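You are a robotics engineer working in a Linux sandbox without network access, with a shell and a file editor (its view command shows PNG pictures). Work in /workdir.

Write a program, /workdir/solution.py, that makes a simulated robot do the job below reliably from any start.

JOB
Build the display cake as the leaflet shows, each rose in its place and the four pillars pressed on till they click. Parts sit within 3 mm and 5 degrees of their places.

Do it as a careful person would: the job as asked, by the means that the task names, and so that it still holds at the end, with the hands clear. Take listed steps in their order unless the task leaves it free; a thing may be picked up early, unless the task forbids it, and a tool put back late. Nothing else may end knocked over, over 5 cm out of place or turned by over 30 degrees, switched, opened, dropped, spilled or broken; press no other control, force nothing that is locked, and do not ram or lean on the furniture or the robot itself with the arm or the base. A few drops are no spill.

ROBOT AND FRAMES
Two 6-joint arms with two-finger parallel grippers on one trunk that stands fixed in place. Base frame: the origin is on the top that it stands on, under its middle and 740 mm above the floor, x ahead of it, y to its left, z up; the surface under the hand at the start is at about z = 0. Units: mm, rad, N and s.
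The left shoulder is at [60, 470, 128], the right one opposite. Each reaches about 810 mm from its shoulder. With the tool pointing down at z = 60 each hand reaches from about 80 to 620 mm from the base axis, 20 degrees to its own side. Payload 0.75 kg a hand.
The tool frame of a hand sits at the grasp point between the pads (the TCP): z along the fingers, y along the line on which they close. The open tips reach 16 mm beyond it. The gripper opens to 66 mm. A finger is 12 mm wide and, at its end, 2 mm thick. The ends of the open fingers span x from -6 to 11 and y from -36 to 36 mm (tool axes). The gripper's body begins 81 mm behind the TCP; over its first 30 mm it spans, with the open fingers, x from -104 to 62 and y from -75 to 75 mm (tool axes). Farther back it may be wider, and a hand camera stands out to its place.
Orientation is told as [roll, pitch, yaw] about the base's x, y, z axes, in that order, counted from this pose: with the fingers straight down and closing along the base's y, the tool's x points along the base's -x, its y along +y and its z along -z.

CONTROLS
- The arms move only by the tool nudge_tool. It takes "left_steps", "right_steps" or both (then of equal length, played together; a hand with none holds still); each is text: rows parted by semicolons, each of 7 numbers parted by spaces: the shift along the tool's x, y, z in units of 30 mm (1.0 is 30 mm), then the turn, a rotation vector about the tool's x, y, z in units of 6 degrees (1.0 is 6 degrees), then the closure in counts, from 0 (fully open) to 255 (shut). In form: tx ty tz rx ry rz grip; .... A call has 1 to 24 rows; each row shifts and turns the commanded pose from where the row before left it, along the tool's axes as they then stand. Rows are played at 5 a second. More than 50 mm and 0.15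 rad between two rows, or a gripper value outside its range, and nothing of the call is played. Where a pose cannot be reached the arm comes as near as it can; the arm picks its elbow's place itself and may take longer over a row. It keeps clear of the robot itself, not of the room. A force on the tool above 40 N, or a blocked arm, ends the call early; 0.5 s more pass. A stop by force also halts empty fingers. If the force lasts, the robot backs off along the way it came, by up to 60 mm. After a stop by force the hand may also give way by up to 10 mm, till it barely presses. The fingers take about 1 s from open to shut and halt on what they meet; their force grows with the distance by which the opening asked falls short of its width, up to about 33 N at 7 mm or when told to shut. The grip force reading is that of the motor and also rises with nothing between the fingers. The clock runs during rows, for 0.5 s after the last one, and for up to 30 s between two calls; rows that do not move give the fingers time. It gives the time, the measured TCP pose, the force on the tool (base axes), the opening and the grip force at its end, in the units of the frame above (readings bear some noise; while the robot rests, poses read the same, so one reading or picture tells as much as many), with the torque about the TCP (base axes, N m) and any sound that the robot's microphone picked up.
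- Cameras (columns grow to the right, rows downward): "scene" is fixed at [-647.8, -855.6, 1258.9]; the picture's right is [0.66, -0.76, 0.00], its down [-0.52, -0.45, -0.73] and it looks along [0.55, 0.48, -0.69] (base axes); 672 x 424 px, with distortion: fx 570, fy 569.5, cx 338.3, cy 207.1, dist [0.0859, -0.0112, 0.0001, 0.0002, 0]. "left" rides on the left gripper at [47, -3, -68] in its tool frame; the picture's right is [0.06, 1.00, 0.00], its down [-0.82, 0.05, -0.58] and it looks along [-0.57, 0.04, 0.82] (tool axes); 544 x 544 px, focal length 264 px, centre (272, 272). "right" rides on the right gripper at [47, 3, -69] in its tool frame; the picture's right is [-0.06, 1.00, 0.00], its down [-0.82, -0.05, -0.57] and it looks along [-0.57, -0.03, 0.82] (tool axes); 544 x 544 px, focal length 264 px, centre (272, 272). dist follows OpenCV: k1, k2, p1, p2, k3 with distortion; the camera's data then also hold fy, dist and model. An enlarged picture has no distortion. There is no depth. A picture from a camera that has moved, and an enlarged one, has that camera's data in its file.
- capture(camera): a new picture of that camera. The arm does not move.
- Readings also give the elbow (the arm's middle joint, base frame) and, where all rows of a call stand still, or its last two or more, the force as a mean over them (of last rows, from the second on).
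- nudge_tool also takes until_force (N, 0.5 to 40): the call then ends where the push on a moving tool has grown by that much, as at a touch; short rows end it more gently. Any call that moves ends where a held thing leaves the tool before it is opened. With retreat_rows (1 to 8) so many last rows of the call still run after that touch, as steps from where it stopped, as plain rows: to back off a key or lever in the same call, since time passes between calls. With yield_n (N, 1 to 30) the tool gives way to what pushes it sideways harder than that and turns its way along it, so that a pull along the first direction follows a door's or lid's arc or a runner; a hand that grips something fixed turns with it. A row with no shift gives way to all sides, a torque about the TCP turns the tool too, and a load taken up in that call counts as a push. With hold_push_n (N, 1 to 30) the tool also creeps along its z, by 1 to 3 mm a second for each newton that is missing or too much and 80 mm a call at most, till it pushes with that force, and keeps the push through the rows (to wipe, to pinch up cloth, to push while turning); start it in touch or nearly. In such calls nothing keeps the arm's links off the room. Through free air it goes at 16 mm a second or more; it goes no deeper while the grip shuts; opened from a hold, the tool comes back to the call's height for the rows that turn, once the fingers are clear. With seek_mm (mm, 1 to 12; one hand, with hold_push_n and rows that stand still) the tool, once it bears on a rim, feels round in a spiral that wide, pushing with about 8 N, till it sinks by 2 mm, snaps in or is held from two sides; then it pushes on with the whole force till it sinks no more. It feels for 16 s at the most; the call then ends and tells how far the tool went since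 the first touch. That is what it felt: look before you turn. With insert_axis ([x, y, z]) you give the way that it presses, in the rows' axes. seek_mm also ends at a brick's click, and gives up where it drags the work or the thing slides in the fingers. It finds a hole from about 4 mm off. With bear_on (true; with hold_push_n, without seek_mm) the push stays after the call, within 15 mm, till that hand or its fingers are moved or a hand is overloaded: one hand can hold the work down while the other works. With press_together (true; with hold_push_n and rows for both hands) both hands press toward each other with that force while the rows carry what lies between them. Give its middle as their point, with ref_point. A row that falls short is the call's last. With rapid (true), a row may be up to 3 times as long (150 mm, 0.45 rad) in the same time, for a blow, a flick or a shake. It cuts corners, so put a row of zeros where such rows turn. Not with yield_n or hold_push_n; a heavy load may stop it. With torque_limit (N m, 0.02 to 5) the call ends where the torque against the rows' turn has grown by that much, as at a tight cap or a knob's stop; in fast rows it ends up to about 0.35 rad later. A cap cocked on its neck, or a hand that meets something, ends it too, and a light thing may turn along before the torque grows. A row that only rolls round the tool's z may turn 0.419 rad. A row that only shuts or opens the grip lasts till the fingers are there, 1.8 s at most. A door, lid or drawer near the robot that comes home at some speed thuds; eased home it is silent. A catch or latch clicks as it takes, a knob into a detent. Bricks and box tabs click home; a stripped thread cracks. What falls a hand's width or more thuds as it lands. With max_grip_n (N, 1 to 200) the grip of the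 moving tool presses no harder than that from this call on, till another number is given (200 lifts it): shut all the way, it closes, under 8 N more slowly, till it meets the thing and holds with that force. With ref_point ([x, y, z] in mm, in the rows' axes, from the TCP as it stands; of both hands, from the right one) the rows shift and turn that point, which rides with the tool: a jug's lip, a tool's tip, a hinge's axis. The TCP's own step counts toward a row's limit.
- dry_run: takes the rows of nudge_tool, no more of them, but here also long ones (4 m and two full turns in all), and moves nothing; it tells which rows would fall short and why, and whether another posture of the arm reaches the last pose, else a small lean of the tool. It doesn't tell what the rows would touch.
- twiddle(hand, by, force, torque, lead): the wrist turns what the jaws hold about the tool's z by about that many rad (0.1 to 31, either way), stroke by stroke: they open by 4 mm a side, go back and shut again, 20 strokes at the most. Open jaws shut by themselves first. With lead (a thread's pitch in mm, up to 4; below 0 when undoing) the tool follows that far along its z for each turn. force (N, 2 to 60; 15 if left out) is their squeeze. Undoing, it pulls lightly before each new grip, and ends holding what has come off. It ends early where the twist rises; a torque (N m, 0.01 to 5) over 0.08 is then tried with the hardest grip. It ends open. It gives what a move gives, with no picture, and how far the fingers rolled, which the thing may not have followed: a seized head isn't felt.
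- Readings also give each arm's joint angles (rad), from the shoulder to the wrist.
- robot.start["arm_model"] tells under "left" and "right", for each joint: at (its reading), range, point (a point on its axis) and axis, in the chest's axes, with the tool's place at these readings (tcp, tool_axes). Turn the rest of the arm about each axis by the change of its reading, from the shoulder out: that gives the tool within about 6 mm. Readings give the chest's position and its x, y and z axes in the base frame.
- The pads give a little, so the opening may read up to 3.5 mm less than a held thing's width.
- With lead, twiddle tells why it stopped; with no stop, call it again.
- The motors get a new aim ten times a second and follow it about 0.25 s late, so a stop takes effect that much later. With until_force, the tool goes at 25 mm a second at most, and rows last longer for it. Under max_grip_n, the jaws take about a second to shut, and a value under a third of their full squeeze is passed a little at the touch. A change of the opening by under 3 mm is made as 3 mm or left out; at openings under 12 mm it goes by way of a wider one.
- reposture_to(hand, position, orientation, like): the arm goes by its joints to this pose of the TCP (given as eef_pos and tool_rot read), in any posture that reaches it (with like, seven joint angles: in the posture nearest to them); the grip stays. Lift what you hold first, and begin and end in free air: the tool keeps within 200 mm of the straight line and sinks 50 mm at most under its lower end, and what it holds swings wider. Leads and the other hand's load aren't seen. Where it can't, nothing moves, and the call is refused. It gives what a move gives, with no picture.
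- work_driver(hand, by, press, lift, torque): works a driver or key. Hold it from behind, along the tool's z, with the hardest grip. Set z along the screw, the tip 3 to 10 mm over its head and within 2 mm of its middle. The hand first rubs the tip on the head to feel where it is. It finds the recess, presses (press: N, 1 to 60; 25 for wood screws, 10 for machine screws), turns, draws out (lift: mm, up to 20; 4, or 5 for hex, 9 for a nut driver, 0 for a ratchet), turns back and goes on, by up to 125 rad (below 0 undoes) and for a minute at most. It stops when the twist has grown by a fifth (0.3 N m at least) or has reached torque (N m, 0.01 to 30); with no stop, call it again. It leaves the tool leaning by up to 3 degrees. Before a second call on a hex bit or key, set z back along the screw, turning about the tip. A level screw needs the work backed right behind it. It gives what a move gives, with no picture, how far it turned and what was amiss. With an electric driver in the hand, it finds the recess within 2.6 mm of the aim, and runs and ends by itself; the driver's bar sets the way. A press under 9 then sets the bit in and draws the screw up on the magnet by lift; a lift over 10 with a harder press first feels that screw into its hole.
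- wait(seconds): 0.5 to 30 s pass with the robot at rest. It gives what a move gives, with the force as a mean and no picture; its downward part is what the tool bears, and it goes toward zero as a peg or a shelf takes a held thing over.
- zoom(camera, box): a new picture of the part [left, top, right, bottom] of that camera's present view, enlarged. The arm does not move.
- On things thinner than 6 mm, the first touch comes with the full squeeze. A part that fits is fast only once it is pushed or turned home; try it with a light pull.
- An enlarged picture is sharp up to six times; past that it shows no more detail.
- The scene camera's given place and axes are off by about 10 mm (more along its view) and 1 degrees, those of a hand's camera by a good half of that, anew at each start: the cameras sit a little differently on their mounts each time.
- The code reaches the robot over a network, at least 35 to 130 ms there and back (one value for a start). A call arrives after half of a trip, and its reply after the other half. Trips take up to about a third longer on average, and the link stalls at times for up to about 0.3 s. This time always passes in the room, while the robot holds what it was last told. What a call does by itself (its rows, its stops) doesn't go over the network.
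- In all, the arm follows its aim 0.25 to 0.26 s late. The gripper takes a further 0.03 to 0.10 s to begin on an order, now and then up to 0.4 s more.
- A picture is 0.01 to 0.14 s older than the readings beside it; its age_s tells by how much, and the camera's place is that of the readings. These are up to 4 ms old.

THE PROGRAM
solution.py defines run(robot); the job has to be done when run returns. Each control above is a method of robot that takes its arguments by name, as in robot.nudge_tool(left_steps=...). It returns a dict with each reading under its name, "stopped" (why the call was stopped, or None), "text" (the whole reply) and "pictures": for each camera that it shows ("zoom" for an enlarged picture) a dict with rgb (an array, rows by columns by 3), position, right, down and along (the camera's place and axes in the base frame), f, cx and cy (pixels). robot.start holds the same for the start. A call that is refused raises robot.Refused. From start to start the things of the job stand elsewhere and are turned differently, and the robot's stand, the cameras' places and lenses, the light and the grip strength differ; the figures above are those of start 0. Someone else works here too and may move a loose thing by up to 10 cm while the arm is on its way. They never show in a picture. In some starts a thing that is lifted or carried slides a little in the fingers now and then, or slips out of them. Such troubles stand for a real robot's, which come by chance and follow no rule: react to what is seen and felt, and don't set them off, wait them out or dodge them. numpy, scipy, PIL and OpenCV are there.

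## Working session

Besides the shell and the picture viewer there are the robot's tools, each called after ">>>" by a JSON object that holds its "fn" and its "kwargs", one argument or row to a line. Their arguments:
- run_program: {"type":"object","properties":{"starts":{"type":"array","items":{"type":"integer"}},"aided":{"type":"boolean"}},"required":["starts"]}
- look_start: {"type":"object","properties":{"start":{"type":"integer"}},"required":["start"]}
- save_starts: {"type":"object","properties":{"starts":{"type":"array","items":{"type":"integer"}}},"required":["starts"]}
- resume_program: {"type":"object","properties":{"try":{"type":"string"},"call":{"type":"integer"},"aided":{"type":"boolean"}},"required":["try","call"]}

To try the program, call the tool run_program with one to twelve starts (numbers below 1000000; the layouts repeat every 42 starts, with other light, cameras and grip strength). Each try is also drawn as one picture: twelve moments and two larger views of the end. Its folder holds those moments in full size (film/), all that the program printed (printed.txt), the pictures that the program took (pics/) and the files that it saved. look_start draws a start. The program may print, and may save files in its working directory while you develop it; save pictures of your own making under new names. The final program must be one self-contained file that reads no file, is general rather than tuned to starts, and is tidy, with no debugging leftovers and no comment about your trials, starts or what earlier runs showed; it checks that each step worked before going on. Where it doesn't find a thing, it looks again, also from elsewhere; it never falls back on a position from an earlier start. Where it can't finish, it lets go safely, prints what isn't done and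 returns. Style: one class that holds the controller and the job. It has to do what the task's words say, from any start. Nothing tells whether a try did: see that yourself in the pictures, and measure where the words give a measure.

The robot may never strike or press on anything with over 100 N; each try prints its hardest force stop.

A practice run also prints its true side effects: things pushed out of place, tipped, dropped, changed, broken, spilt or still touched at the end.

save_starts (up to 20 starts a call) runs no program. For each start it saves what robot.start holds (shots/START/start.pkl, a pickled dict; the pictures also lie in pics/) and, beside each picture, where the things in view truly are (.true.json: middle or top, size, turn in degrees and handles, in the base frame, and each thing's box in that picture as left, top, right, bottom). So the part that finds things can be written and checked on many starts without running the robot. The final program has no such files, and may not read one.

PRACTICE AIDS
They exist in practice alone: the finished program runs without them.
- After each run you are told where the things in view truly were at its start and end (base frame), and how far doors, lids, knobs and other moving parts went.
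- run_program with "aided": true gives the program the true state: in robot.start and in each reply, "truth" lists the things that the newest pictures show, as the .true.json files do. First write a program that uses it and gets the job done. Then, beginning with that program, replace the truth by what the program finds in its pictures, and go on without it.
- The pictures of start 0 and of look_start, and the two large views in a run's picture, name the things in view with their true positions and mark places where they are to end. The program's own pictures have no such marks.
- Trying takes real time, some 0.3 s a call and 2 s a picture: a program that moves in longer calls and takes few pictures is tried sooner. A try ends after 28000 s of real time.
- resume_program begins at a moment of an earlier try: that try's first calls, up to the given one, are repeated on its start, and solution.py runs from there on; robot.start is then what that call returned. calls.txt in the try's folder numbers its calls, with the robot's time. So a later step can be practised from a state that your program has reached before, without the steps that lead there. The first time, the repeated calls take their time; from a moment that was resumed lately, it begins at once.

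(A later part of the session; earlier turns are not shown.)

```bash
cd /workdir; cut -c1-220 runs/017_start0/log.txt | tail -n +22
```

```text
[106 191 v31] SAVED survey
[109 209 v32] read_leaflet ['pink rose', 'yellow rose', 'white rose'] 
[109 209 v32] SAVED step1
[109 209 v32] ===== red rose
[116 218 v34]   found red rose [490.4 243.8  19.6] tilt 90.9 az -88 head 91.5
[116 218 v34] inspect [490.4 243.8  19.6] tilt 90.9 az -88 head 91.5 
[118 221 v34] plan ('left', True, 3.64, 'grip', '[-4.9  0.  34.4] tilt 125.0 az 0 head 180.0', 'target', '[300.4   3.9  70. ] tilt 0.0 az 44 head -134.6') 
[136 242 v35] pick (True, 35.0, 6.7) 
[138 243 v36] in hand 0.96 moved [ 1.3  0.8  0.  -0.6 -0.5  0.3] open 35.0
[143 254 v37] in hand 0.92 moved [ 0.2  0.1 -0.1  0.3  0.  -0.3] open 35.0
[144 258 v37] watch True 
[149 261 v39] over cake q=0.93 at [-0.7  0.7 28.4] lean [ 0.1 -0.3] head -134.6 surprise [-0.2  0.3  0.  -0.2 -0.1  0.2] cake moved [-0.  0.  0.]
[158 268 v41] over cake q=0.92 at [-0.3  0.4 20.3] lean [-0.1 -0.1] head -135.1 surprise [-0.5 -0.3 -0.1 -0.   0.1 -0. ] cake moved [ 0.3  0.2 -0.1]
[169 278 v41] lower (1.6, array([ 0.4,  0.5,  1.6,  0.1, -0.3, -0.1]), array([ 0.8, -1. , -0.4])) 
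[172 280 v43] over cake q=0.80 at [0.8 0.7 1.3] lean [-1.1 -1.5] head -135.2 surprise [-1.4 -0.2  0.  -0.4  2.2 -0. ] cake moved [ 0.1 -0.1  0.1]
[172 280 v43] insert True 
[172 280 v43] fit_part ['left', 'right'] 
[177 284 v45] over cake q=0.84 at [ 0.  -0.3  0.2] lean [-0.  -0.1] head -135.1 surprise [ 1.2  0.2 -1.   0.3 -1.8  0. ] cake moved [ 0.   0.  -0.1]
[177 284 v45] add red rose True
[177 284 v45] SAVED step2
[177 284 v45] ===== pink rose
[185 300 v47]   found pink rose [ 90.6 338.1   0.4] tilt 0.2 az -126 head -2.9
[185 300 v47] inspect [ 90.6 338.1   0.4] tilt 0.2 az -126 head -2.9 
[187 303 v47] plan ('left', True, 4.84, 'grip', '[ 3.  -1.7 36.1] tilt 150.0 az 150 head -30.0', 'target', '[232.   57.3  66.8] tilt 0.0 az -6 head 15.3') 
[199 323 v48] pick (True, 26.6, 5.3) 
[201 324 v49] in hand 0.93 moved [-0.1 -0.2  0.5  0.2 -0.9  0.5] open 26.6
[206 334 v50] in hand 0.94 moved [-0.5  0.3 -0.5 -0.  -0.1 -0.4] open 26.6
[207 338 v50] watch True 
[218 347 v52] over cake q=0.92 at [ 0.9 -0.1 28.2] lean [0.1 0.2] head 14.6 surprise [ 0.5 -0.   0.   0.   0.1 -0.2] cake moved [-0.4  0.   0.2]
[231 358 v54] over cake q=0.87 at [ 0.3 -0.5 20.5] lean [-0. -0.] head 15.0 surprise [ 0.  -0.   0.1  0.  -0.1  0. ] cake moved [ 0.  0. -0.]
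[243 368 v54] lower (0.4, array([ 0.2, -0.3,  0.4, -0.1, -0. ,  0. ]), array([ 0.5, -0.6,  0.6])) 
[246 370 v56] over cake q=0.72 at [ 2.2 -0.4  1.5] lean [-0.3  0.3] head 15.1 surprise [ 2.  -1.   1.4 -0.3 -0.2  0. ] cake moved [ 0.1 -0.1 -0.1]
[246 370 v56] insert True 
[246 370 v56] fit_part ['left', 'right'] 
[251 375 v58] over cake q=0.81 at [ 1.2 -0.9  0.6] lean [-1.3  1.6] head 15.2 surprise [-1.1 -0.2 -0.9 -1.5 -0.7  0.1] cake moved [ 0.  -0.1 -0. ]
[251 375 v58] add pink rose True
[251 375 v58] SAVED step3
[251 375 v58] ===== yellow rose
[259 391 v60]   found yellow rose [390.8 323.3   0.2] tilt 0.2 az -141 head -6.1
[259 391 v60] inspect [390.8 323.3   0.2] tilt 0.2 az -141 head -6.1 
[261 393 v60] plan ('left', True, 2.89, 'grip', '[-2.3  0.6 36.6] tilt 160.0 az -15 head 165.0', 'target', '[213.6   3.4  66.8] tilt 0.0 az -173 head -179.7') 
[278 413 v61] pick (True, 26.2, 5.4) 
[280 414 v62] in hand 0.94 moved [-0.1 -0.   0.1 -1.2  1.6  0.3] open 26.2
[285 428 v63] in hand 0.94 moved [ 0.2 -0.  -0.1  0.  -0.   0.2] open 26.2
[286 432 v63] watch True 
[292 436 v65] over cake q=0.90 at [ 0.8  0.7 27.7] lean [ 0.4 -0.2] head 179.9 surprise [-0.3 -0.   0.3  0.1 -0.4  0. ] cake moved [-0.1 -0.1  0.1]
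[304 446 v67] over cake q=0.89 at [ 0.  -0.2 20.1] lean [0.1 0.3] head -179.9 surprise [ 0.   0.1 -0.1  0.3 -0.   0.1] cake moved [-0.1  0.2  0. ]
[317 458 v67] lower (-0.6, array([-0.4,  0.1, -0.6, -0. ,  0. ,  0.1]), array([ 2.8, -7.4,  4.2])) 
[320 459 v69] over cake q=0.68 at [ 0.4  0.2 -0.2] lean [-0.3  0.4] head -179.8 surprise [-0.2  0.1  0.4  0.3  0.3  0. ] cake moved [ 0.2 -0.5 -0.1]
[320 459 v69] insert True 
[320 459 v69] fit_part ['left', 'right'] 
[325 464 v71] over cake q=0.85 at [ 0.4  0.3 -0.3] lean [-0.1 -0. ] head -179.8 surprise [-0.  -0.6 -0.1 -0.4 -0.2  0. ] cake moved [-0.   0.5 -0. ]
[325 464 v71] add yellow rose True
[325 464 v71] SAVED step4
[325 464 v71] ===== white rose
[333 481 v73]   found white rose [112.8 168.8   0.6] tilt 0.2 az 95 head -5.7
[333 481 v73] inspect [112.8 168.8   0.6] tilt 0.2 az 95 head -5.7 
[335 483 v73] plan ('left', True, 3.17, 'grip', '[ 2.5  2.5 36.1] tilt 150.0 az -135 head 45.0', 'target', '[232.3 -50.   66.8] tilt 0.0 az -70 head -14.7') 
[346 497 v74] pick (True, 26.6, 8.8) 
[348 498 v75] in hand 0.87 moved [-0.3 -0.4 -0.3  1.1 -0.3  0.2] open 26.6
[352 505 v76] in hand 0.96 moved [-0.1 -0.1 -0.1  0.  -0.   0.4] open 26.6
[353 510 v76] watch True 
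[360 515 v78] over cake q=0.92 at [ 0.3 -1.  28.9] lean [-0.1 -0.2] head -15.4 surprise [ 0.1  0.1  0.   0.3  0.  -0.2] cake moved [-0.2 -0.1  0.1]
[373 526 v80] over cake q=0.88 at [ 0.  -0.7 20.7] lean [-0.1  0.5] head -15.1 surprise [ 0.1 -0.1  0.  -0.3 -0.2  0. ] cake moved [ 0.1  0.1 -0. ]
[384 536 v80] lower (16.5, array([ 0.2, -0.5, 16.5, -0.1, -0.1, -0.4]), array([-4.5,  6.2, -0.7])) 
[384 536 v80] insert False 
[389 539 v82] over cake q=0.87 at [-0.  -0.9 27.5] lean [0.3 0.1] head -15.2 surprise [-0.1  0.  -0.  -0.2  0.1 -0.1] cake moved [-0.3  0.2  0. ]
[399 547 v84] over cake q=0.86 at [ 0.3  0.3 19.7] lean [-0.  -0.1] head -14.9 surprise [ 0.  -0.1  0.  -0.   0.  -0. ] cake moved [ 0.2 -0.  -0. ]
[419 565 v84] lower (0.3, array([-0.4, -0.2,  0.3,  0. ,  0. , -0. ]), array([-1.8,  2.9, -1.6])) 
[422 567 v86] over cake q=0.84 at [ 0.2 -0.1  0.2] lean [ 0.1 -0.1] head -14.9 surprise [-0.2 -0.1 -0.2 -0.   0.1  0. ] cake moved [-0.7 -0.3 -0.2]
[422 567 v86] insert True 
[422 567 v86] fit_part ['left', 'right'] 
[427 571 v88] over cake q=0.87 at [-0.4  0.3 -0.7] lean [ 1. -1.] head -15.0 surprise [-0.1  0.7 -0.9  0.7  1.1 -0. ] cake moved [0.6 0.5 0.1]
[427 571 v88] add white rose True
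[427 571 v88] SAVED step5
[427 571 v88] ===== pillar
[436 589 v90]   found pillar [ 357.5 -288.3   12.6] tilt 91.2 az -89 head 89.4
[436 589 v90] inspect [ 357.5 -288.3   12.6] tilt 91.2 az -89 head 89.4 
[438 591 v90] plan ('right', True, 1.47, 'grip', '[-7.7  0.  49.4] tilt 130.0 az 0 head 180.0', 'target', '[336.1  40.4  86. ] tilt 0.0 az 79 head 75.3') 
[444 599 v91] pick (False, 32.9, 0.1) 
[450 607 v93]   found pillar [ 291.7 -332.3   12.2] tilt 91.0 az -72 head 110.4
[450 607 v93] inspect None 
[456 614 v95]   found pillar [ 291.6 -332.4   11.7] tilt 90.9 az -71 head 101.2
[456 614 v95] inspect [ 291.6 -332.4   11.7] tilt 90.9 az -71 head 101.2 
[458 616 v95] plan ('right', True, 2.83, 'grip', '[-7.7  0.  49.4] tilt 130.0 az 0 head 180.0', 'target', '[336.1  40.4  86. ] tilt 0.0 az 79 head 75.3') 
[467 626 v96] pick (True, 14.7, 33.0) 
[469 628 v97] in hand 0.96 moved [-0.1  0.6  0.3  0.   0.1  0.1] open 14.7
[475 641 v98] in hand 0.95 moved [-0.2 -0.   0.  -0.   0.6  0.6] open 14.7
[476 645 v98] watch True 
[481 648 v100] over cake q=0.91 at [ 1.   0.7 25. ] lean [-0.3 -0.6] head 74.9 surprise [ 0.1 -0.1 -0.4 -0.  -0.5  0.3] cake moved [ 0.4 -0.5  0. ]
[491 656 v102] over cake q=0.96 at [-0.2 -0.3 16.1] lean [ 0.1 -0.1] head 75.1 surprise [ 0.3  0.2  0.5 -0.  -0.1  0. ] cake moved [-0.1  0.6 -0.1]
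[509 673 v102] lower (1.8, array([ 0.8, -0.1,  1.8, -0.4, -0.2,  0.4]), array([-2.7, -3.7,  4.2])) 
[510 674 v102]    pressing [0.1 0.2 1.7] lean [-0.7  0.4] [1.6 2.  9.9] [-6. 16. 10. -8. 15. -9.] 14.7
[511 675 v102]    pressing [-0.2 -0.5  1.6] lean [-1.4  0.7] [ 2.   4.1 12.1] [ -6.  27.  17. -19.  24.   3.] 14.7
[512 677 v102] NOTE None ['heard: snap']
[512 677 v102]    pressing [-1.1 -1.8  0.7] lean [-0.1  0.9] [ 3.   5.7 17. ] [ -6.  36.  25. -16.  28. -45.] 14.7
[513 678 v102]    pressing [-1.  -2.4  0.6] lean [-0.5  1.2] [ 4.3  7.1 20.7] [ -5.  44.  35. -30.  33. -33.] 14.7
[514 679 v102]    pressing [-1.  -3.5  0.5] lean [-1.1  1.6] [ 5.6 10.2 27.1] [ -4.  55.  40. -42.  41. -24.] 14.7
[515 680 v102]    pressing [-2.3 -7.2 -2.8] lean [-1.3  3. ] [ 5.8  9.4 31.7] [ -5.  64.  49. -21.  34. -44.] 15.0
[516 682 v102]    pressing [ -2.4 -12.4 -10.8] lean [-1.9  4.3] [ 3.2  4.3 25.6] [ -1.  68.  46. -31.  39. -22.] 15.7
[517 683 v102] NOTE stopped in row 3 (right hand): the force on the tool passed its limit at 46 N (the readings are from after the stop); the commanded pose is now the measured one ['stops so far: 1, the hardest at 46 N'
[517 683 v102]    pressing [ -5.2 -21.5 -23.8] lean [0.1 6.5] [-1.9 -1.6 -1.1] [0. 0. 0. 0. 0. 0.] 0.0
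[518 684 v102]    pressing [ -5.2 -21.5 -23.6] lean [0.  6.6] [-1.5 -1.8 -1.2] [ 0. -0.  2.  3. -4. -0.] 0.0
[518 684 v102] press False
[518 684 v102] insert False 
[519 686 v102] fit_part None 
[519 686 v102] GIVE UP right 0.0
[541 726 v108]   found pillar [-106.7 -419.1   12.4] tilt 90.9 az 2 head -177.8
[547 734 v110]   found pillar [ 279.3 -381.9   12.5] tilt 90.7 az 177 head -0.9
[547 734 v110] inspect [ 279.3 -381.9   12.5] tilt 90.7 az 177 head -0.9 
[549 736 v110] plan ('right', False, 3.39, 'grip', '[-10.   0.  36.] tilt 90.0 az 0 head 180.0', 'target', '[ 282.  -368.8   12.6] tilt 91.0 az -80 head 100.0') 
[560 754 v111] pick (True, 15.0, 32.8) 
[560 754 v111] > put_down [ 282.  -368.8   12.6] tilt 91.0 az -80 head 100.0
[562 755 v112] in hand 1.00 moved [-0.8 -0.8 -0.1 -0.4  0.4  0.4] open 15.0
[568 771 v113] in hand 0.97 moved [ 0.1  0.   0.   0.  -0.   0. ] open 15.0
[576 779 v113] lower (0.4, array([-0.4,  0.3, -0.4,  0.1,  0. ,  0. ]), array([-0.5, -0.4,  4.8])) 
[578 782 v113] put_down None 
[584 789 v115]   found pillar [ 277.7 -369.7   11.6] tilt 91.1 az -79 head 99.4
[584 789 v115] inspect [ 277.7 -369.7   11.6] tilt 91.1 az -79 head 99.4 
[586 790 v115] plan ('right', True, 1.58, 'grip', '[-7.7  0.  49.4] tilt 130.0 az 0 head 180.0', 'target', '[336.4  40.5  86. ] tilt 0.0 az 80 head 75.3') 
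[598 804 v116] pick (True, 14.7, 33.6) 
[600 805 v117] in hand 0.94 moved [ 0.2  0.5  0.2  0.1 -0.3  0.4] open 14.7
[606 818 v118] in hand 0.84 moved [-2.3  0.2  0.1  0.3  3.   0. ] open 14.7
[609 821 v119] in hand 0.81 moved [-2.1  0.   0.2  0.   3.1  0.3] open 14.7
[612 824 v120] in hand 0.82 moved [-2.2 -0.2  0.2 -0.2  3.2 -0.1] open 14.7
[615 826 v121] in hand 0.85 moved [-2.1 -0.1  0.2 -0.1  3.   0.7] open 14.7
[618 829 v122] in hand 0.88 moved [-2.3 -0.   0.2 -0.1  3.2  0.1] open 14.7
[621 832 v123] in hand 0.91 moved [-1.8  0.   0.2  0.   2.5  0.2] open 14.7
[621 832 v123] turn changed 60
[624 838 v124] in hand 0.68 moved [ 3.  -0.8 -0.2 -1.1 -2.9  0.3] open 14.7
[625 843 v124] watch True 
[631 849 v124] NOTE stopped in row 2 (right hand): the force on the tool passed its limit at 42 N (the readings are from after the stop); the commanded pose is now the measured one ['stops so far: 2, the hardest at 46 N'
[637 856 v124] NOTE stopped in row 2 (right hand): the force on the tool passed its limit at 43 N (the readings are from after the stop); the commanded pose is now the measured one ['stops so far: 3, the hardest at 46 N'
[643 863 v124] NOTE stopped in row 2 (right hand): the force on the tool passed its limit at 46 N (the readings are from after the stop); the commanded pose is now the measured one ['stops so far: 4, the hardest at 46 N'
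[649 869 v124] NOTE stopped in row 2 (right hand): the force on the tool passed its limit at 43 N (the readings are from after the stop); the commanded pose is now the measured one ['stops so far: 5, the hardest at 46 N'
[649 869 v124] fit_part None 
[649 869 v124] GIVE UP right 14.7
[650 874 v124] > put_down [ 356.7 -395.2   12.6] tilt 91.0 az -40 head 82.0
[652 875 v125] in hand 0.78 moved [-2.1  0.3  0.3  0.4  2.6 -0.6] open 14.7
[657 890 v126] in hand 0.96 moved [-2.2  0.5  0.2  0.5  2.4 -0.2] open 14.7
[664 897 v126] lower (0.1, array([-0.1,  0.3,  0.2,  0.1, -0. , -0. ]), array([ 2.5, -0.5,  2.2])) 
[666 900 v126] put_down None 
[672 906 v128]   found pillar [ 355.8 -396.4   12.1] tilt 90.9 az -40 head 140.5
[672 906 v128] inspect [ 355.8 -396.4   12.1] tilt 90.9 az -40 head 140.5 
[674 908 v128] plan ('right', True, 2.88, 'grip', '[-8.7  0.  41. ] tilt 120.0 az 0 head 180.0', 'target', '[336.4  40.5  86. ] tilt 0.0 az -45 head 135.3') 
[684 920 v129] pick (True, 14.7, 32.9) 
[686 921 v130] in hand 1.00 moved [ 0.3  0.4  0.3 -0.2 -0.1  1.2] open 14.7
[692 937 v131] in hand 0.95 moved [-0.5 -0.2  0.1 -0.4  0.7  0.3] open 14.7
[693 942 v131] watch True 
[700 950 v131] NOTE stopped in row 2 (right hand): the force on the tool passed its limit at 40 N (the readings are from after the stop); the commanded pose is now the measured one ['stops so far: 6, the hardest at 46 N'
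[708 957 v131] NOTE stopped in row 1 (right hand): the force on the tool passed its limit at 40 N (the readings are from after the stop); the commanded pose is now the measured one ['stops so far: 7, the hardest at 46 N'
[715 965 v131] NOTE stopped in row 2 (right hand): the force on the tool passed its limit at 44 N (the readings are from after the stop); the commanded pose is now the measured one ['stops so far: 8, the hardest at 46 N'
[724 973 v131] NOTE stopped in row 1 (right hand): the force on the tool passed its limit at 42 N (the readings are from after the stop); the commanded pose is now the measured one ['stops so far: 9, the hardest at 46 N'
[730 979 v131] NOTE stopped in row 2 (right hand): the force on the tool passed its limit at 41 N (the readings are from after the stop); the commanded pose is now the measured one ['stops so far: 10, the hardest at 46 N
[747 996 v131] NOTE stopped in row 2 (right hand): the force on the tool passed its limit at 44 N (the readings are from after the stop); the commanded pose is now the measured one ['stops so far: 11, the hardest at 46 N
[755 1004 v131] NOTE stopped in row 1 (right hand): the force on the tool passed its limit at 42 N (the readings are from after the stop); the commanded pose is now the measured one ['stops so far: 12, the hardest at 46 
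[762 1011 v131] NOTE stopped in row 2 (right hand): the force on the tool passed its limit at 41 N (the readings are from after the stop); the commanded pose is now the measured one ['stops so far: 13, the hardest at 46 
[769 1018 v131] NOTE stopped in row 1 (right hand): the force on the tool passed its limit at 41 N (the readings are from after the stop); the commanded pose is now the measured one ['stops so far: 14, the hardest at 46 
[776 1025 v131] NOTE stopped in row 2 (right hand): the force on the tool passed its limit at 41 N (the readings are from after the stop); the commanded pose is now the measured one ['stops so far: 15, the hardest at 46 
[784 1033 v131] NOTE stopped in row 1 (right hand): the force on the tool passed its limit at 46 N (the readings are from after the stop); the commanded pose is now the measured one ['stops so far: 16, the hardest at 46 
[791 1040 v131] NOTE stopped in row 2 (right hand): the force on the tool passed its limit at 42 N (the readings are from after the stop); the commanded pose is now the measured one ['stops so far: 17, the hardest at 46 
[798 1047 v131] NOTE stopped in row 1 (right hand): the force on the tool passed its limit at 40 N (the readings are from after the stop); the commanded pose is now the measured one ['stops so far: 18, the hardest at 46 
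[804 1054 v131] NOTE stopped in row 2 (right hand): the force on the tool passed its limit at 40 N (the readings are from after the stop); the commanded pose is now the measured one ['stops so far: 19, the hardest at 46 
[812 1061 v131] NOTE stopped in row 1 (right hand): the force on the tool passed its limit at 40 N (the readings are from after the stop); the commanded pose is now the measured one ['stops so far: 20, the hardest at 46 
[812 1061 v131] fit_part None 
[812 1061 v131] GIVE UP right 14.7
[813 1066 v131] > put_down [ 310.6 -387.    12.6] tilt 91.0 az -40 head 67.3
[815 1068 v132] in hand 0.95 moved [ 0.1  0.  -0.4  0.1 -0.4  0.4] open 14.7
[821 1082 v133] in hand 0.99 moved [ 0.5  0.  -0.1  0.1 -0.8  0.6] open 14.7
[830 1090 v133] lower (-0.2, array([ 0.2,  0.5, -0.2, -0.4, -0.1, -0. ]), array([3.1, 0.2, 0.5])) 
[832 1093 v133] put_down None 
[839 1101 v135]   found pillar [ 310.  -387.3   13.1] tilt 91.4 az -40 head 138.0
[839 1101 v135] inspect [ 310.  -387.3   13.1] tilt 91.4 az -40 head 138.0 
[841 1102 v135] plan ('right', True, 1.29, 'grip', '[-7.7  0.  49.4] tilt 130.0 az 0 head 180.0', 'target', '[336.4  40.5  86. ] tilt 0.0 az 80 head 75.3') 
[853 1116 v136] pick (True, 14.7, 33.2) 
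[855 1118 v137] in hand 0.95 moved [ 0.3 -0.   0.3 -0.   0.1 -2.6] open 14.7
[861 1130 v138] in hand 0.89 moved [ 0.2 -0.1 -0.  -0.2 -0.  -1.1] open 14.7
[862 1134 v138] watch True 
[869 1140 v140] over cake q=0.90 at [ 0.4 -0.2 24. ] lean [ 0.2 -0.2] head 75.2 surprise [ 0.   0.3  0.1  0.1 -0.1  0.1] cake moved [-1.   0.4 -0.1]
[882 1150 v142] over cake q=0.90 at [ 1.2 -1.  18.5] lean [ 0.1 -0.7] head 74.9 surprise [ 0.1 -0.3 -0.1 -0.  -0.   0.2] cake moved [ 0.1  1.8 -0.1]
[893 1160 v142] lower (17.6, array([ 1.9, -1.2, 17.6, -0.1, -0.8, -0.1]), array([ 1.8, -3.5, 30.3])) 
[893 1160 v142] insert False 
[905 1170 v144] over cake q=0.86 at [ 0.5 -1.6 23.4] lean [0.6 0.1] head 73.9 surprise [-0.4  0.4 -0.1  0.2  0.2 -0.4] cake moved [-1.   1.2  0.4]
[918 1181 v146] over cake q=0.92 at [-0.7 -0.6 16.7] lean [-0.1 -0.5] head 73.9 surprise [ 0.1  0.1 -0.2 -0.  -0.2 -0.6] cake moved [1.5 1.1 0.5]
[929 1191 v146] lower (16.4, array([ 1. ,  0.1, 16.4, -0. , -0.5,  0. ]), array([-1.8, -1.3, 15.6])) 
[929 1191 v146] insert False 
[936 1196 v148] over cake q=0.84 at [ 0.3  1.  26.2] lean [-0.2 -0.3] head 73.2 surprise [-0.1 -0.5  0.2 -0.2  0.1 -1.2] cake moved [ 0.4 -0.5  0.8]
[947 1205 v150] over cake q=0.81 at [-1.5 -0.1 16. ] lean [ 0.2 -0. ] head 75.1 surprise [ 0.4  0.6 -0.2  0.4  0.1  0.2] cake moved [1.  0.4 0.2]
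[958 1216 v150] lower (16.3, array([ 1. , -2. , 16.3, -0.1, -0.5, -0.4]), array([ 1.3, -3.4, 14.7])) 
[958 1216 v150] insert False 
[965 1221 v152] over cake q=0.78 at [ 1.1  0.8 25.1] lean [-0.1 -0.5] head 74.8 surprise [ 0.  -0.   0.3  0.2 -0.2  0.2] cake moved [ 0.  -0.1  0. ]
[971 1225 v154] over cake q=0.84 at [-0.8 -1.3 15.8] lean [-0.1  0.4] head 74.6 surprise [-0.5 -0.3 -0.4 -0.4  0.5 -0.2] cake moved [0.9 0.9 0.1]
[982 1235 v154] lower (16.4, array([ 0.9, -1.5, 16.4, -0.2, -0.5, -0.2]), array([-0.6, -3.3, 14.9])) 
[982 1235 v154] insert False 
[992 1243 v156] over cake q=0.77 at [-1.3  1.3 25.4] lean [ 0.5 -0.3] head 75.6 surprise [ 0.5  0.2  0.1  0.3 -0.3  0.3] cake moved [-0.3 -1.   0.2]
[1001 1250 v158] over cake q=0.81 at [-0.9  0.2 16.1] lean [0.5 0.1] head 75.1 surprise [-0.2  0.2 -0.   0.1  0.4  0.3] cake moved [ 0.2 -0.3  0.2]
[1012 1260 v158] lower (16.5, array([ 0.9,  0.6, 16.5,  0.3, -0.5, -0.1]), array([ 0.8,  1.5, 11.2])) 
[1012 1260 v158] insert False 
[1018 1264 v160] over cake q=0.73 at [ 1.4  0.5 26.5] lean [-0.4 -0.8] head 74.7 surprise [-0.1 -0.4  0.1 -0.2 -0.2  0.2] cake moved [-0.1  0.3  0.2]
[1026 1270 v162] over cake q=0.86 at [-0.5  0.6 16.1] lean [-0.1 -0.2] head 75.1 surprise [ 0.3  0.1 -0.  -0.  -0.1 -0.1] cake moved [ 0.7  0.1 -0.2]
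[1037 1281 v162] lower (16.1, array([ 0.7,  0.1, 16.1, -0.4, -0.4,  0. ]), array([-2.6,  0.4, 11.4])) 
[1037 1281 v162] insert False 
[1047 1288 v164] over cake q=0.79 at [-0.9  1.2 23.7] lean [ 0.  -0.4] head 75.6 surprise [-0.1  0.1  0.1  0.1 -0.2  0.1] cake moved [ 0.1  0.1 -0.1]
[1052 1292 v166] over cake q=0.83 at [-0.4  0.6 15.8] lean [-0.1 -0. ] head 75.2 surprise [ 0.1 -0.1 -0.3  0.   0.1  0. ] cake moved [ 0.1 -0.   0. ]
[1063 1302 v166] lower (15.9, array([ 0.9, -1. , 15.9, -0.4, -0.5,  0. ]), array([ 3. ,  1.7, 11.3])) 
[1063 1302 v166] insert False 
[1069 1306 v168] over cake q=0.65 at [ 0.6  1.2 26.5] lean [-0.  -0.3] head 75.2 surprise [ 0.2  0.4  0.2  0.3  0.1 -0.1] cake moved [-0.1 -0.1 -0.2]
[1077 1312 v170] over cake q=0.81 at [ 0.1 -0.6 15.8] lean [-0.3  0.3] head 74.5 surprise [-0.6 -0.4 -0.1 -0.4  0.3 -0.2] cake moved [-0.2 -0.   0.2]
[1088 1322 v170] lower (16.5, array([ 0.8, -0.4, 16.5,  0. , -0.4,  0. ]), array([ 0.7,  1.5, 14.9])) 
[1088 1322 v170] insert False 
[1091 1325 v170] fit_part None 
[1091 1325 v170] GIVE UP right 14.7
[1092 1329 v170] > put_down [ 188.6 -137.8   12.6] tilt 91.0 az -40 head -138.7
[1094 1330 v171] in hand 0.63 moved [0.1 0.3 0.2 0.4 0.1 0.4] open 14.7
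[1100 1343 v172] in hand 0.93 moved [ 0.3 -0.  -0.1 -0.2 -0.9  0. ] open 14.7
[1108 1351 v172] lower (4.6, array([-4.8,  1.1,  0.2, -0.6,  0.5,  1.1]), array([-0.9, -4.2, 10.5])) 
[1110 1354 v172] put_down None 
[1116 1362 v174]   found pillar [ 188.3 -138.6   12.1] tilt 90.9 az -38 head 141.1
[1116 1362 v174] inspect [ 188.3 -138.6   12.1] tilt 90.9 az -38 head 141.1 
[1118 1364 v174] plan ('right', True, 1.87, 'grip', '[-8.2  0.  48.7] tilt 125.0 az 0 head 180.0', 'target', '[337.2  46.2  86. ] tilt 0.0 az -53 head 77.5') 
[1133 1380 v175] NOTE stopped in row 1 (right hand): the force on the tool passed its limit at 41 N (the readings are from after the stop); the commanded pose is now the measured one ['stops so far: 21, the hardest at 46
[1134 1382 v175] pick (False, 32.5, 0.0) 
[1134 1382 v175] add pillar False
[1135 1386 v175] real time 1587.2929365634918 cpu 57.385910572
[1135 1386 v175] SAVED end
```

```bash
cd /workdir; tail -2 runs/017_start2/log.txt; ls -la --time-style=full-iso runs/017_start*/cal.pkl runs/017_start*/end.pkl; grep -n "snap\|heard" runs/017_start2/log.txt | cut -c1-150; awk '/===== red/,/press /' runs/017_start2/log.txt | cut -c1-200 | grep -v "SAVED\|watch\|found\|fit_part\|insert True" | head -120
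```

```text
[2287 2450 v415] real time 2751.48436832428 cpu 90.367197516
[2287 2450 v415] SAVED end
-rw-r--r-- 1 agent agent  67902 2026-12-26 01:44:56.798119094 +0000 runs/017_start0/cal.pkl
-rw-r--r-- 1 agent agent 205335 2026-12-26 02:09:21.966922124 +0000 runs/017_start0/end.pkl
-rw-r--r-- 1 agent agent  67902 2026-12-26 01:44:57.219898276 +0000 runs/017_start2/cal.pkl
-rw-r--r-- 1 agent agent 204965 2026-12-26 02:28:45.727987480 +0000 runs/017_start2/end.pkl
147:[641 785 v126] NOTE None ['heard: snap']
[109 210 v31] ===== red rose
[116 218 v33] inspect [369.6 300.8  44.3] tilt 179.9 az -8 head 167.8 
[118 221 v33] plan ('left', False, 5.25, 'grip', '[-4.1  1.1 24.8] tilt 45.0 az -15 head -15.0', 'target', '[472.5 274.4  20.7] tilt 90.0 az 100 head -170.0') 
[130 235 v34] pick (True, 35.9, 5.7) 
[130 235 v34] > put_down [472.5 274.4  20.7] tilt 90.0 az 100 head -170.0
[132 236 v35] in hand 0.91 moved [-0.6 -1.   0.1 -0.2  0.  -0.4] open 35.9
[136 246 v36] in hand 0.92 moved [-0.3  0.2  0.2  0.4  0.8 -0.1] open 35.9
[143 252 v36] lower (0.6, array([-0.7, -0.2,  0.1, -0.1,  0.1, -0.1]), array([ 0.8, -0.8,  0.7])) 
[145 255 v36] put_down None 
[152 265 v38] inspect [473.8 273.9  19.9] tilt 90.7 az 97 head -82.6 
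[154 267 v38] plan ('left', True, 2.48, 'grip', '[-4.6  0.  34.9] tilt 130.0 az 0 head 180.0', 'target', '[350.9  47.   70. ] tilt 0.0 az -166 head -135.9') 
[166 283 v39] NOTE stopped in row 4 (left hand): the held thing left the tool; the commanded pose is now the measured one ['stopped in row 4 (left hand): the held thing left the tool; the commanded po
[166 283 v39] pick (True, 26.5, 0.0) 
[166 283 v39] in hand 0.00 moved [-0.  0.  0.  0.  0. -0.] open 26.5
[166 283 v39] GIVE UP left 26.5
[176 295 v42] inspect [482.2 269.2  19.6] tilt 89.9 az 93 head 85.5 
[178 298 v42] plan ('left', True, 2.45, 'grip', '[-4.6  0.  34.9] tilt 130.0 az 0 head 180.0', 'target', '[350.9  47.   70. ] tilt 0.0 az -166 head -135.9') 
[183 306 v43] pick (False, 53.0, 0.0) 
[189 313 v45] inspect None 
[204 330 v50] inspect [477.3 349.4  19.4] tilt 89.9 az 119 head 121.3 
[206 332 v50] plan ('left', False, 6.87, 'grip', '[-5.8  1.6 29. ] tilt 90.0 az -15 head 165.0', 'target', '[381.2 252.5  20.7] tilt 90.0 az 20 head 110.0') 
[220 349 v51] pick (True, 35.3, 5.3) 
[220 349 v51] > put_down [381.2 252.5  20.7] tilt 90.0 az 20 head 110.0
[222 350 v52] in hand 0.98 moved [ 0.1 -1.1  0.8  0.6 -0.5  0.5] open 35.3
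[226 359 v53] in hand 0.99 moved [-0.   0.   0.   0.2  0.  -0.4] open 35.3
[232 364 v53] lower (0.6, array([-0.7, -0.3,  1.2, -0.1, -0.3, -0.3]), array([ 0.4, -0.3,  0.9])) 
[234 367 v53] put_down None 
[240 372 v55] inspect [382.2 243.9  18.2] tilt 90.0 az 20 head -81.4 
[242 374 v55] plan ('left', True, 2.52, 'grip', '[-4.6  0.  34.9] tilt 130.0 az 0 head 180.0', 'target', '[350.9  47.   70. ] tilt 0.0 az -166 head -135.9') 
[252 385 v56] pick (True, 35.1, 5.1) 
[254 387 v57] in hand 0.90 moved [ 0.2 -0.  -0.1  0.2  0.5  0. ] open 35.1
[259 399 v58] in hand 0.87 moved [-0.   0.  -0.  -0.   0.  -0.2] open 35.1
[265 406 v60] over cake q=0.93 at [ 0.3  1.  27.1] lean [0.8 0.2] head -135.0 surprise [-0.6  0.4  0.2  0.2 -0.7 -0.1] cake moved [ 0.1 -0.2 -0. ]
[277 415 v62] over cake q=0.89 at [-0.8  0.1 18.7] lean [-0.1 -0.2] head -135.1 surprise [ 0.3 -0.5  0.1 -0.1  0.2 -0. ] cake moved [-0.4  0.1 -0. ]
[289 425 v62] lower (0.4, array([ 0.4,  0.5,  0.4, -0.1, -0.2,  0.1]), array([ 4.5, -1.7,  4.2])) 
[292 426 v64] over cake q=0.80 at [ 0.2 -0.1  0.1] lean [ 0.4 -0.6] head -134.9 surprise [-0.5 -0.1 -0.4 -0.7  0.4  0.1] cake moved [ 0.1 -0.1  0.1]
[297 431 v66] over cake q=0.87 at [-0.  -0.8  0.1] lean [0.5 0.4] head -134.6 surprise [ 0.6  0.4  0.1  0.6 -0.8  0.2] cake moved [ 0.1  0.  -0.1]
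[297 431 v66] add red rose True
[297 431 v66] ===== pink rose
[305 444 v68] inspect [583.4 385.1  -0.1] tilt 0.1 az 64 head 7.7 
[307 446 v68] plan ('left', True, 1.68, 'grip', '[-4.3 -1.2 35.4] tilt 140.0 az 15 head -165.0', 'target', '[283.2 101.5  66.8] tilt 0.0 az -78 head -61.0') 
[319 460 v69] pick (True, 26.5, 5.4) 
[321 461 v70] in hand 0.73 moved [ 0.5  0.9 -0.1 -0.8 -1.2 -0. ] open 26.5
[325 469 v71] in hand 0.84 moved [-0.5 -0.3  0.  -1.   0.7 -0.1] open 26.6
[331 476 v73] over cake q=0.87 at [ 0.2  0.5 26.7] lean [-1.6  0.2] head -60.0 surprise [-0.6  0.3  0.6  1.  -0.9 -0. ] cake moved [ 0.3  0.1 -0.1]
[337 480 v75] over cake q=0.86 at [-0.2  0.  20.4] lean [ 0.3 -0.2] head -60.4 surprise [ 0.1 -0.2 -0.2 -0.3  0.1 -0.1] cake moved [-0.   0.   0.2]
[354 494 v75] lower (0.5, array([ 0.1, -0.6,  0.5,  0. ,  0.2, -0.3]), array([0.5, 4.8, 0. ])) 
[357 495 v77] over cake q=0.66 at [ 0.2 -0.8  0.9] lean [-1.1  0.8] head -60.2 surprise [ 0.7  0.3  0.3  0.6 -1.4  0. ] cake moved [ 0.  -0.1 -0. ]
[362 500 v79] over cake q=0.83 at [ 0.2 -0.7  0.1] lean [0.6 1.1] head -60.3 surprise [-0.   0.  -0.8 -1.6  0.6 -0.1] cake moved [ 0.  -0.2 -0. ]
[362 500 v79] add pink rose True
[362 500 v79] ===== yellow rose
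[370 512 v81] inspect [172.  258.4   0.4] tilt 0.1 az 49 head -6.6 
[372 514 v81] plan ('left', True, 2.93, 'grip', '[ 1.7  1.7 36.6] tilt 160.0 az -135 head 45.0', 'target', '[264.1  48.1  66.8] tilt 0.0 az -59 head -60.9') 
[383 526 v82] pick (True, 26.3, 6.2) 
[385 528 v83] in hand 0.92 moved [ 0.1  0.7 -0.2  0.4 -1.4  0.1] open 26.3
[389 534 v84] in hand 0.93 moved [ 0.1  0.1  0.1  0.1 -0.1  0.1] open 26.3
[395 544 v86] over cake q=0.89 at [ 1.   1.3 25.9] lean [-0.  -0.3] head -60.3 surprise [ 0.5  0.4  0.3 -0.  -0.2 -0.1] cake moved [-0.2  0.3  0. ]
[408 554 v88] over cake q=0.92 at [-0.8  0.  20.2] lean [0.5 0.1] head -60.1 surprise [-0.2 -0.2  0.1 -0.4  0.1 -0. ] cake moved [0.  0.2 0. ]
[422 565 v88] lower (4.4, array([ 0.2,  0.3,  4.4,  0.1, -0. ,  0. ]), array([ 1.2, -1.4,  1. ])) 
[425 567 v90] over cake q=0.69 at [ 0.6 -0.6  3.9] lean [-1.   1.2] head -60.1 surprise [ 0.7  0.1 -0.2  0.3 -1.5 -0.1] cake moved [-0.   0.1 -0. ]
[425 567 v90] insert False 
[429 570 v92] over cake q=0.91 at [ 0.6  0.4 28.1] lean [-0.8 -0.3] head -60.0 surprise [-0.4  0.3  0.3  0.4  1.3 -0. ] cake moved [-0.  -0.3  0. ]
[442 580 v94] over cake q=0.90 at [-0.9  1.1 19.8] lean [ 0.6 -0.2] head -60.0 surprise [-0.1 -0.3 -0.3 -0.5 -0.  -0.1] cake moved [-0.1  0.3 -0. ]
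[456 592 v94] lower (12.5, array([ 0.3,  0.5, 12.5,  0.1, -0.2,  0.2]), array([-0.1,  0.9,  1. ])) 
[459 593 v96] over cake q=0.79 at [ 0.2  0.2 12.1] lean [-0.8  0.2] head -59.7 surprise [ 0.1  0.1 -0.1  0.5 -0.4  0.1] cake moved [ 0.2 -0.1  0. ]
[459 593 v96] insert False 
[465 598 v98] over cake q=0.88 at [ 0.5 -0.  26.7] lean [ 0.8 -0.6] head -60.0 surprise [-0.2 -0.  -1.7 -0.3  0.9 -0. ] cake moved [-0.2  0.2 -0.1]
[472 603 v100] over cake q=0.94 at [ 0.1  0.7 20.3] lean [0.1 0.2] head -59.9 surprise [-0.1 -0.1  0.2 -0.4  0.1 -0.1] cake moved [0.1 0.  0.1]
[489 616 v100] lower (0.5, array([-0.3,  0.4,  0.5,  0.1, -0. , -0.2]), array([-2.1,  3.3, -1.6])) 
[492 618 v102] over cake q=0.60 at [0.1 0.6 0.6] lean [-0.6 -0.1] head -60.2 surprise [-0.1  0.2 -0.   0.5 -0.2 -0. ] cake moved [ 0.2 -0.1 -0. ]
[497 622 v104] over cake q=0.79 at [-0.4 -0.3  0.2] lean [0.2 2.2] head -60.1 surprise [ 0.7 -1.  -0.3 -1.9 -1.6  0. ] cake moved [-0.1 -0.2 -0. ]
[497 622 v104] add yellow rose True
[497 622 v104] ===== white rose
[506 638 v106] inspect [501.9 403.5   0.2] tilt 0.1 az -176 head 3.8 
[508 640 v106] plan ('left', True, 2.59, 'grip', '[-2.3  0.6 36.6] tilt 160.0 az -15 head 165.0', 'target', '[281.4  -5.3  66.8] tilt 0.0 az -165 head -136.0') 
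[522 655 v107] pick (True, 26.9, 5.8) 
[524 657 v108] in hand 0.84 moved [-0.6 -0.7 -0.  -0.4  1.7 -0.2] open 26.9
[530 669 v109] in hand 0.95 moved [-0.1  0.4  0.1  0.8 -0.   0. ] open 26.9
[538 679 v111] over cake q=0.88 at [ 1.4  0.2 28.8] lean [0.1 0. ] head -134.8 surprise [-0.5  0.3  0.5  0.1 -0.4  0.1] cake moved [-0.1  0.  -0.2]
[551 689 v113] over cake q=0.91 at [-0.8 -1.  21.7] lean [0.  0.3] head -135.0 surprise [ 0.3 -0.  -0.   0.1 -0.2 -0.1] cake moved [ 0.1 -0.1  0. ]
[563 699 v113] lower (-0.3, array([-0.3, -0.2, -0.3,  0.1, -0.1, -0.2]), array([-1.7,  4.3, -0.4])) 
[566 700 v115] over cake q=0.69 at [ 1.  -0.1  0.7] lean [-0.7  0.1] head -134.7 surprise [-0.4  0.2  0.4  0.4  0.5  0.1] cake moved [-0.  -0.3 -0.3]
[571 705 v117] over cake q=0.84 at [ 1.1 -0.2  0.1] lean [-0.8  0. ] head -134.8 surprise [-0.2  0.2 -0.6  0.   0.1  0. ] cake moved [0.1 0.2 0.1]
[571 705 v117] add white rose True
[571 705 v117] ===== pillar
[579 718 v119] inspect [ 159.6 -148.3   13.4] tilt 91.4 az -58 head 123.7 
[581 720 v119] plan ('right', True, 1.36, 'grip', '[-7.7  0.  49.4] tilt 130.0 az 0 head 180.0', 'target', '[387.7  82.1  86. ] tilt 0.0 az 65 head 73.7') 
[591 735 v120] pick (True, 15.1, 23.0) 
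[593 736 v121] in hand 0.94 moved [-0.1 -0.1 -0.1  0.6  0.1  4.6] open 15.1
[599 749 v122] in hand 0.90 moved [ 0.3 -0.1 -0.1 -0.  -0.7 -1.1] open 15.1
[609 758 v124] over cake q=0.90 at [ 0.9  0.1 24. ] lean [0.3 0.4] head 74.8 surprise [0.1 0.2 0.2 0.2 0.6 0.1] cake moved [0.  0.  0.2]
[622 768 v126] over cake q=0.90 at [ 0.2 -1.1 15.7] lean [-0.1  0.2] head 74.8 surprise [ 0.3 -0.2 -0.1 -0.3  0.   0.1] cake moved [-0.1  0.1  0.2]
[638 782 v126] lower (1.4, array([ 0.4, -0.3,  1.4,  0.1, -0.1, -0.1]), array([-0.1, -0.7,  4.1])) 
[639 783 v126]    pressing [ 0.2 -0.2  1.2] lean [-0.1 -0. ] [1.1 1.  9.9] [ -3.  25.   2. -18.  18.   5.] 15.1
[640 784 v126]    pressing [-0.4 -1.4  1.1] lean [-0.8  0.8] [ 1.1  2.2 13.4] [ -6.  35.  13. -11.  22.   3.] 15.1
[641 785 v126] NOTE None ['heard: snap']
[641 785 v126]    pressing [-0.4 -2.4  0.1] lean [-0.7  1.2] [ 4.   4.3 18.3] [ -6.  44.  23. -18.  29.  -3.] 15.1
[642 786 v126]    pressing [-0.6 -3.4 -0. ] lean [-0.8  1.5] [ 3.6  6.8 24.6] [ -4.  54.  32. -35.  35.   8.] 15.1
[643 788 v126]    pressing [-0.6 -4.9 -0.7] lean [-1.2  2.2] [ 6.2  9.8 27.6] [ -7.  65.  41. -23.  44.  -8.] 15.1
[644 789 v126]    pressing [ -3.  -12.3 -12.5] lean [-1.1  4.4] [ 4.8  7.2 22.8] [ -5.  69.  36. -22.  39.   1.] 15.5
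[645 790 v126]    pressing [ -4.5 -18.1 -20.9] lean [-0.4  6. ] [ 1.1  0.  33.3] [ -2.  74.  38. -24.  34.  -7.] 13.0
[646 791 v126] NOTE stopped in row 3 (right hand): the force on the tool passed its limit at 44 N (the readings are from after the stop); the commanded pose is now the measured one ['stops so far: 1, 
[646 791 v126]    pressing [ -6.  -19.4 -20.1] lean [1.  5.9] [-0.5 -0.4 -1.1] [0. 0. 0. 0. 0. 0.] 0.0
[647 792 v126]    pressing [ -6.  -19.4 -20.1] lean [1.  5.9] [ 0.2 -0.6 -0.4] [0. 0. 0. 0. 0. 0.] 0.0
[647 792 v126] press False
```

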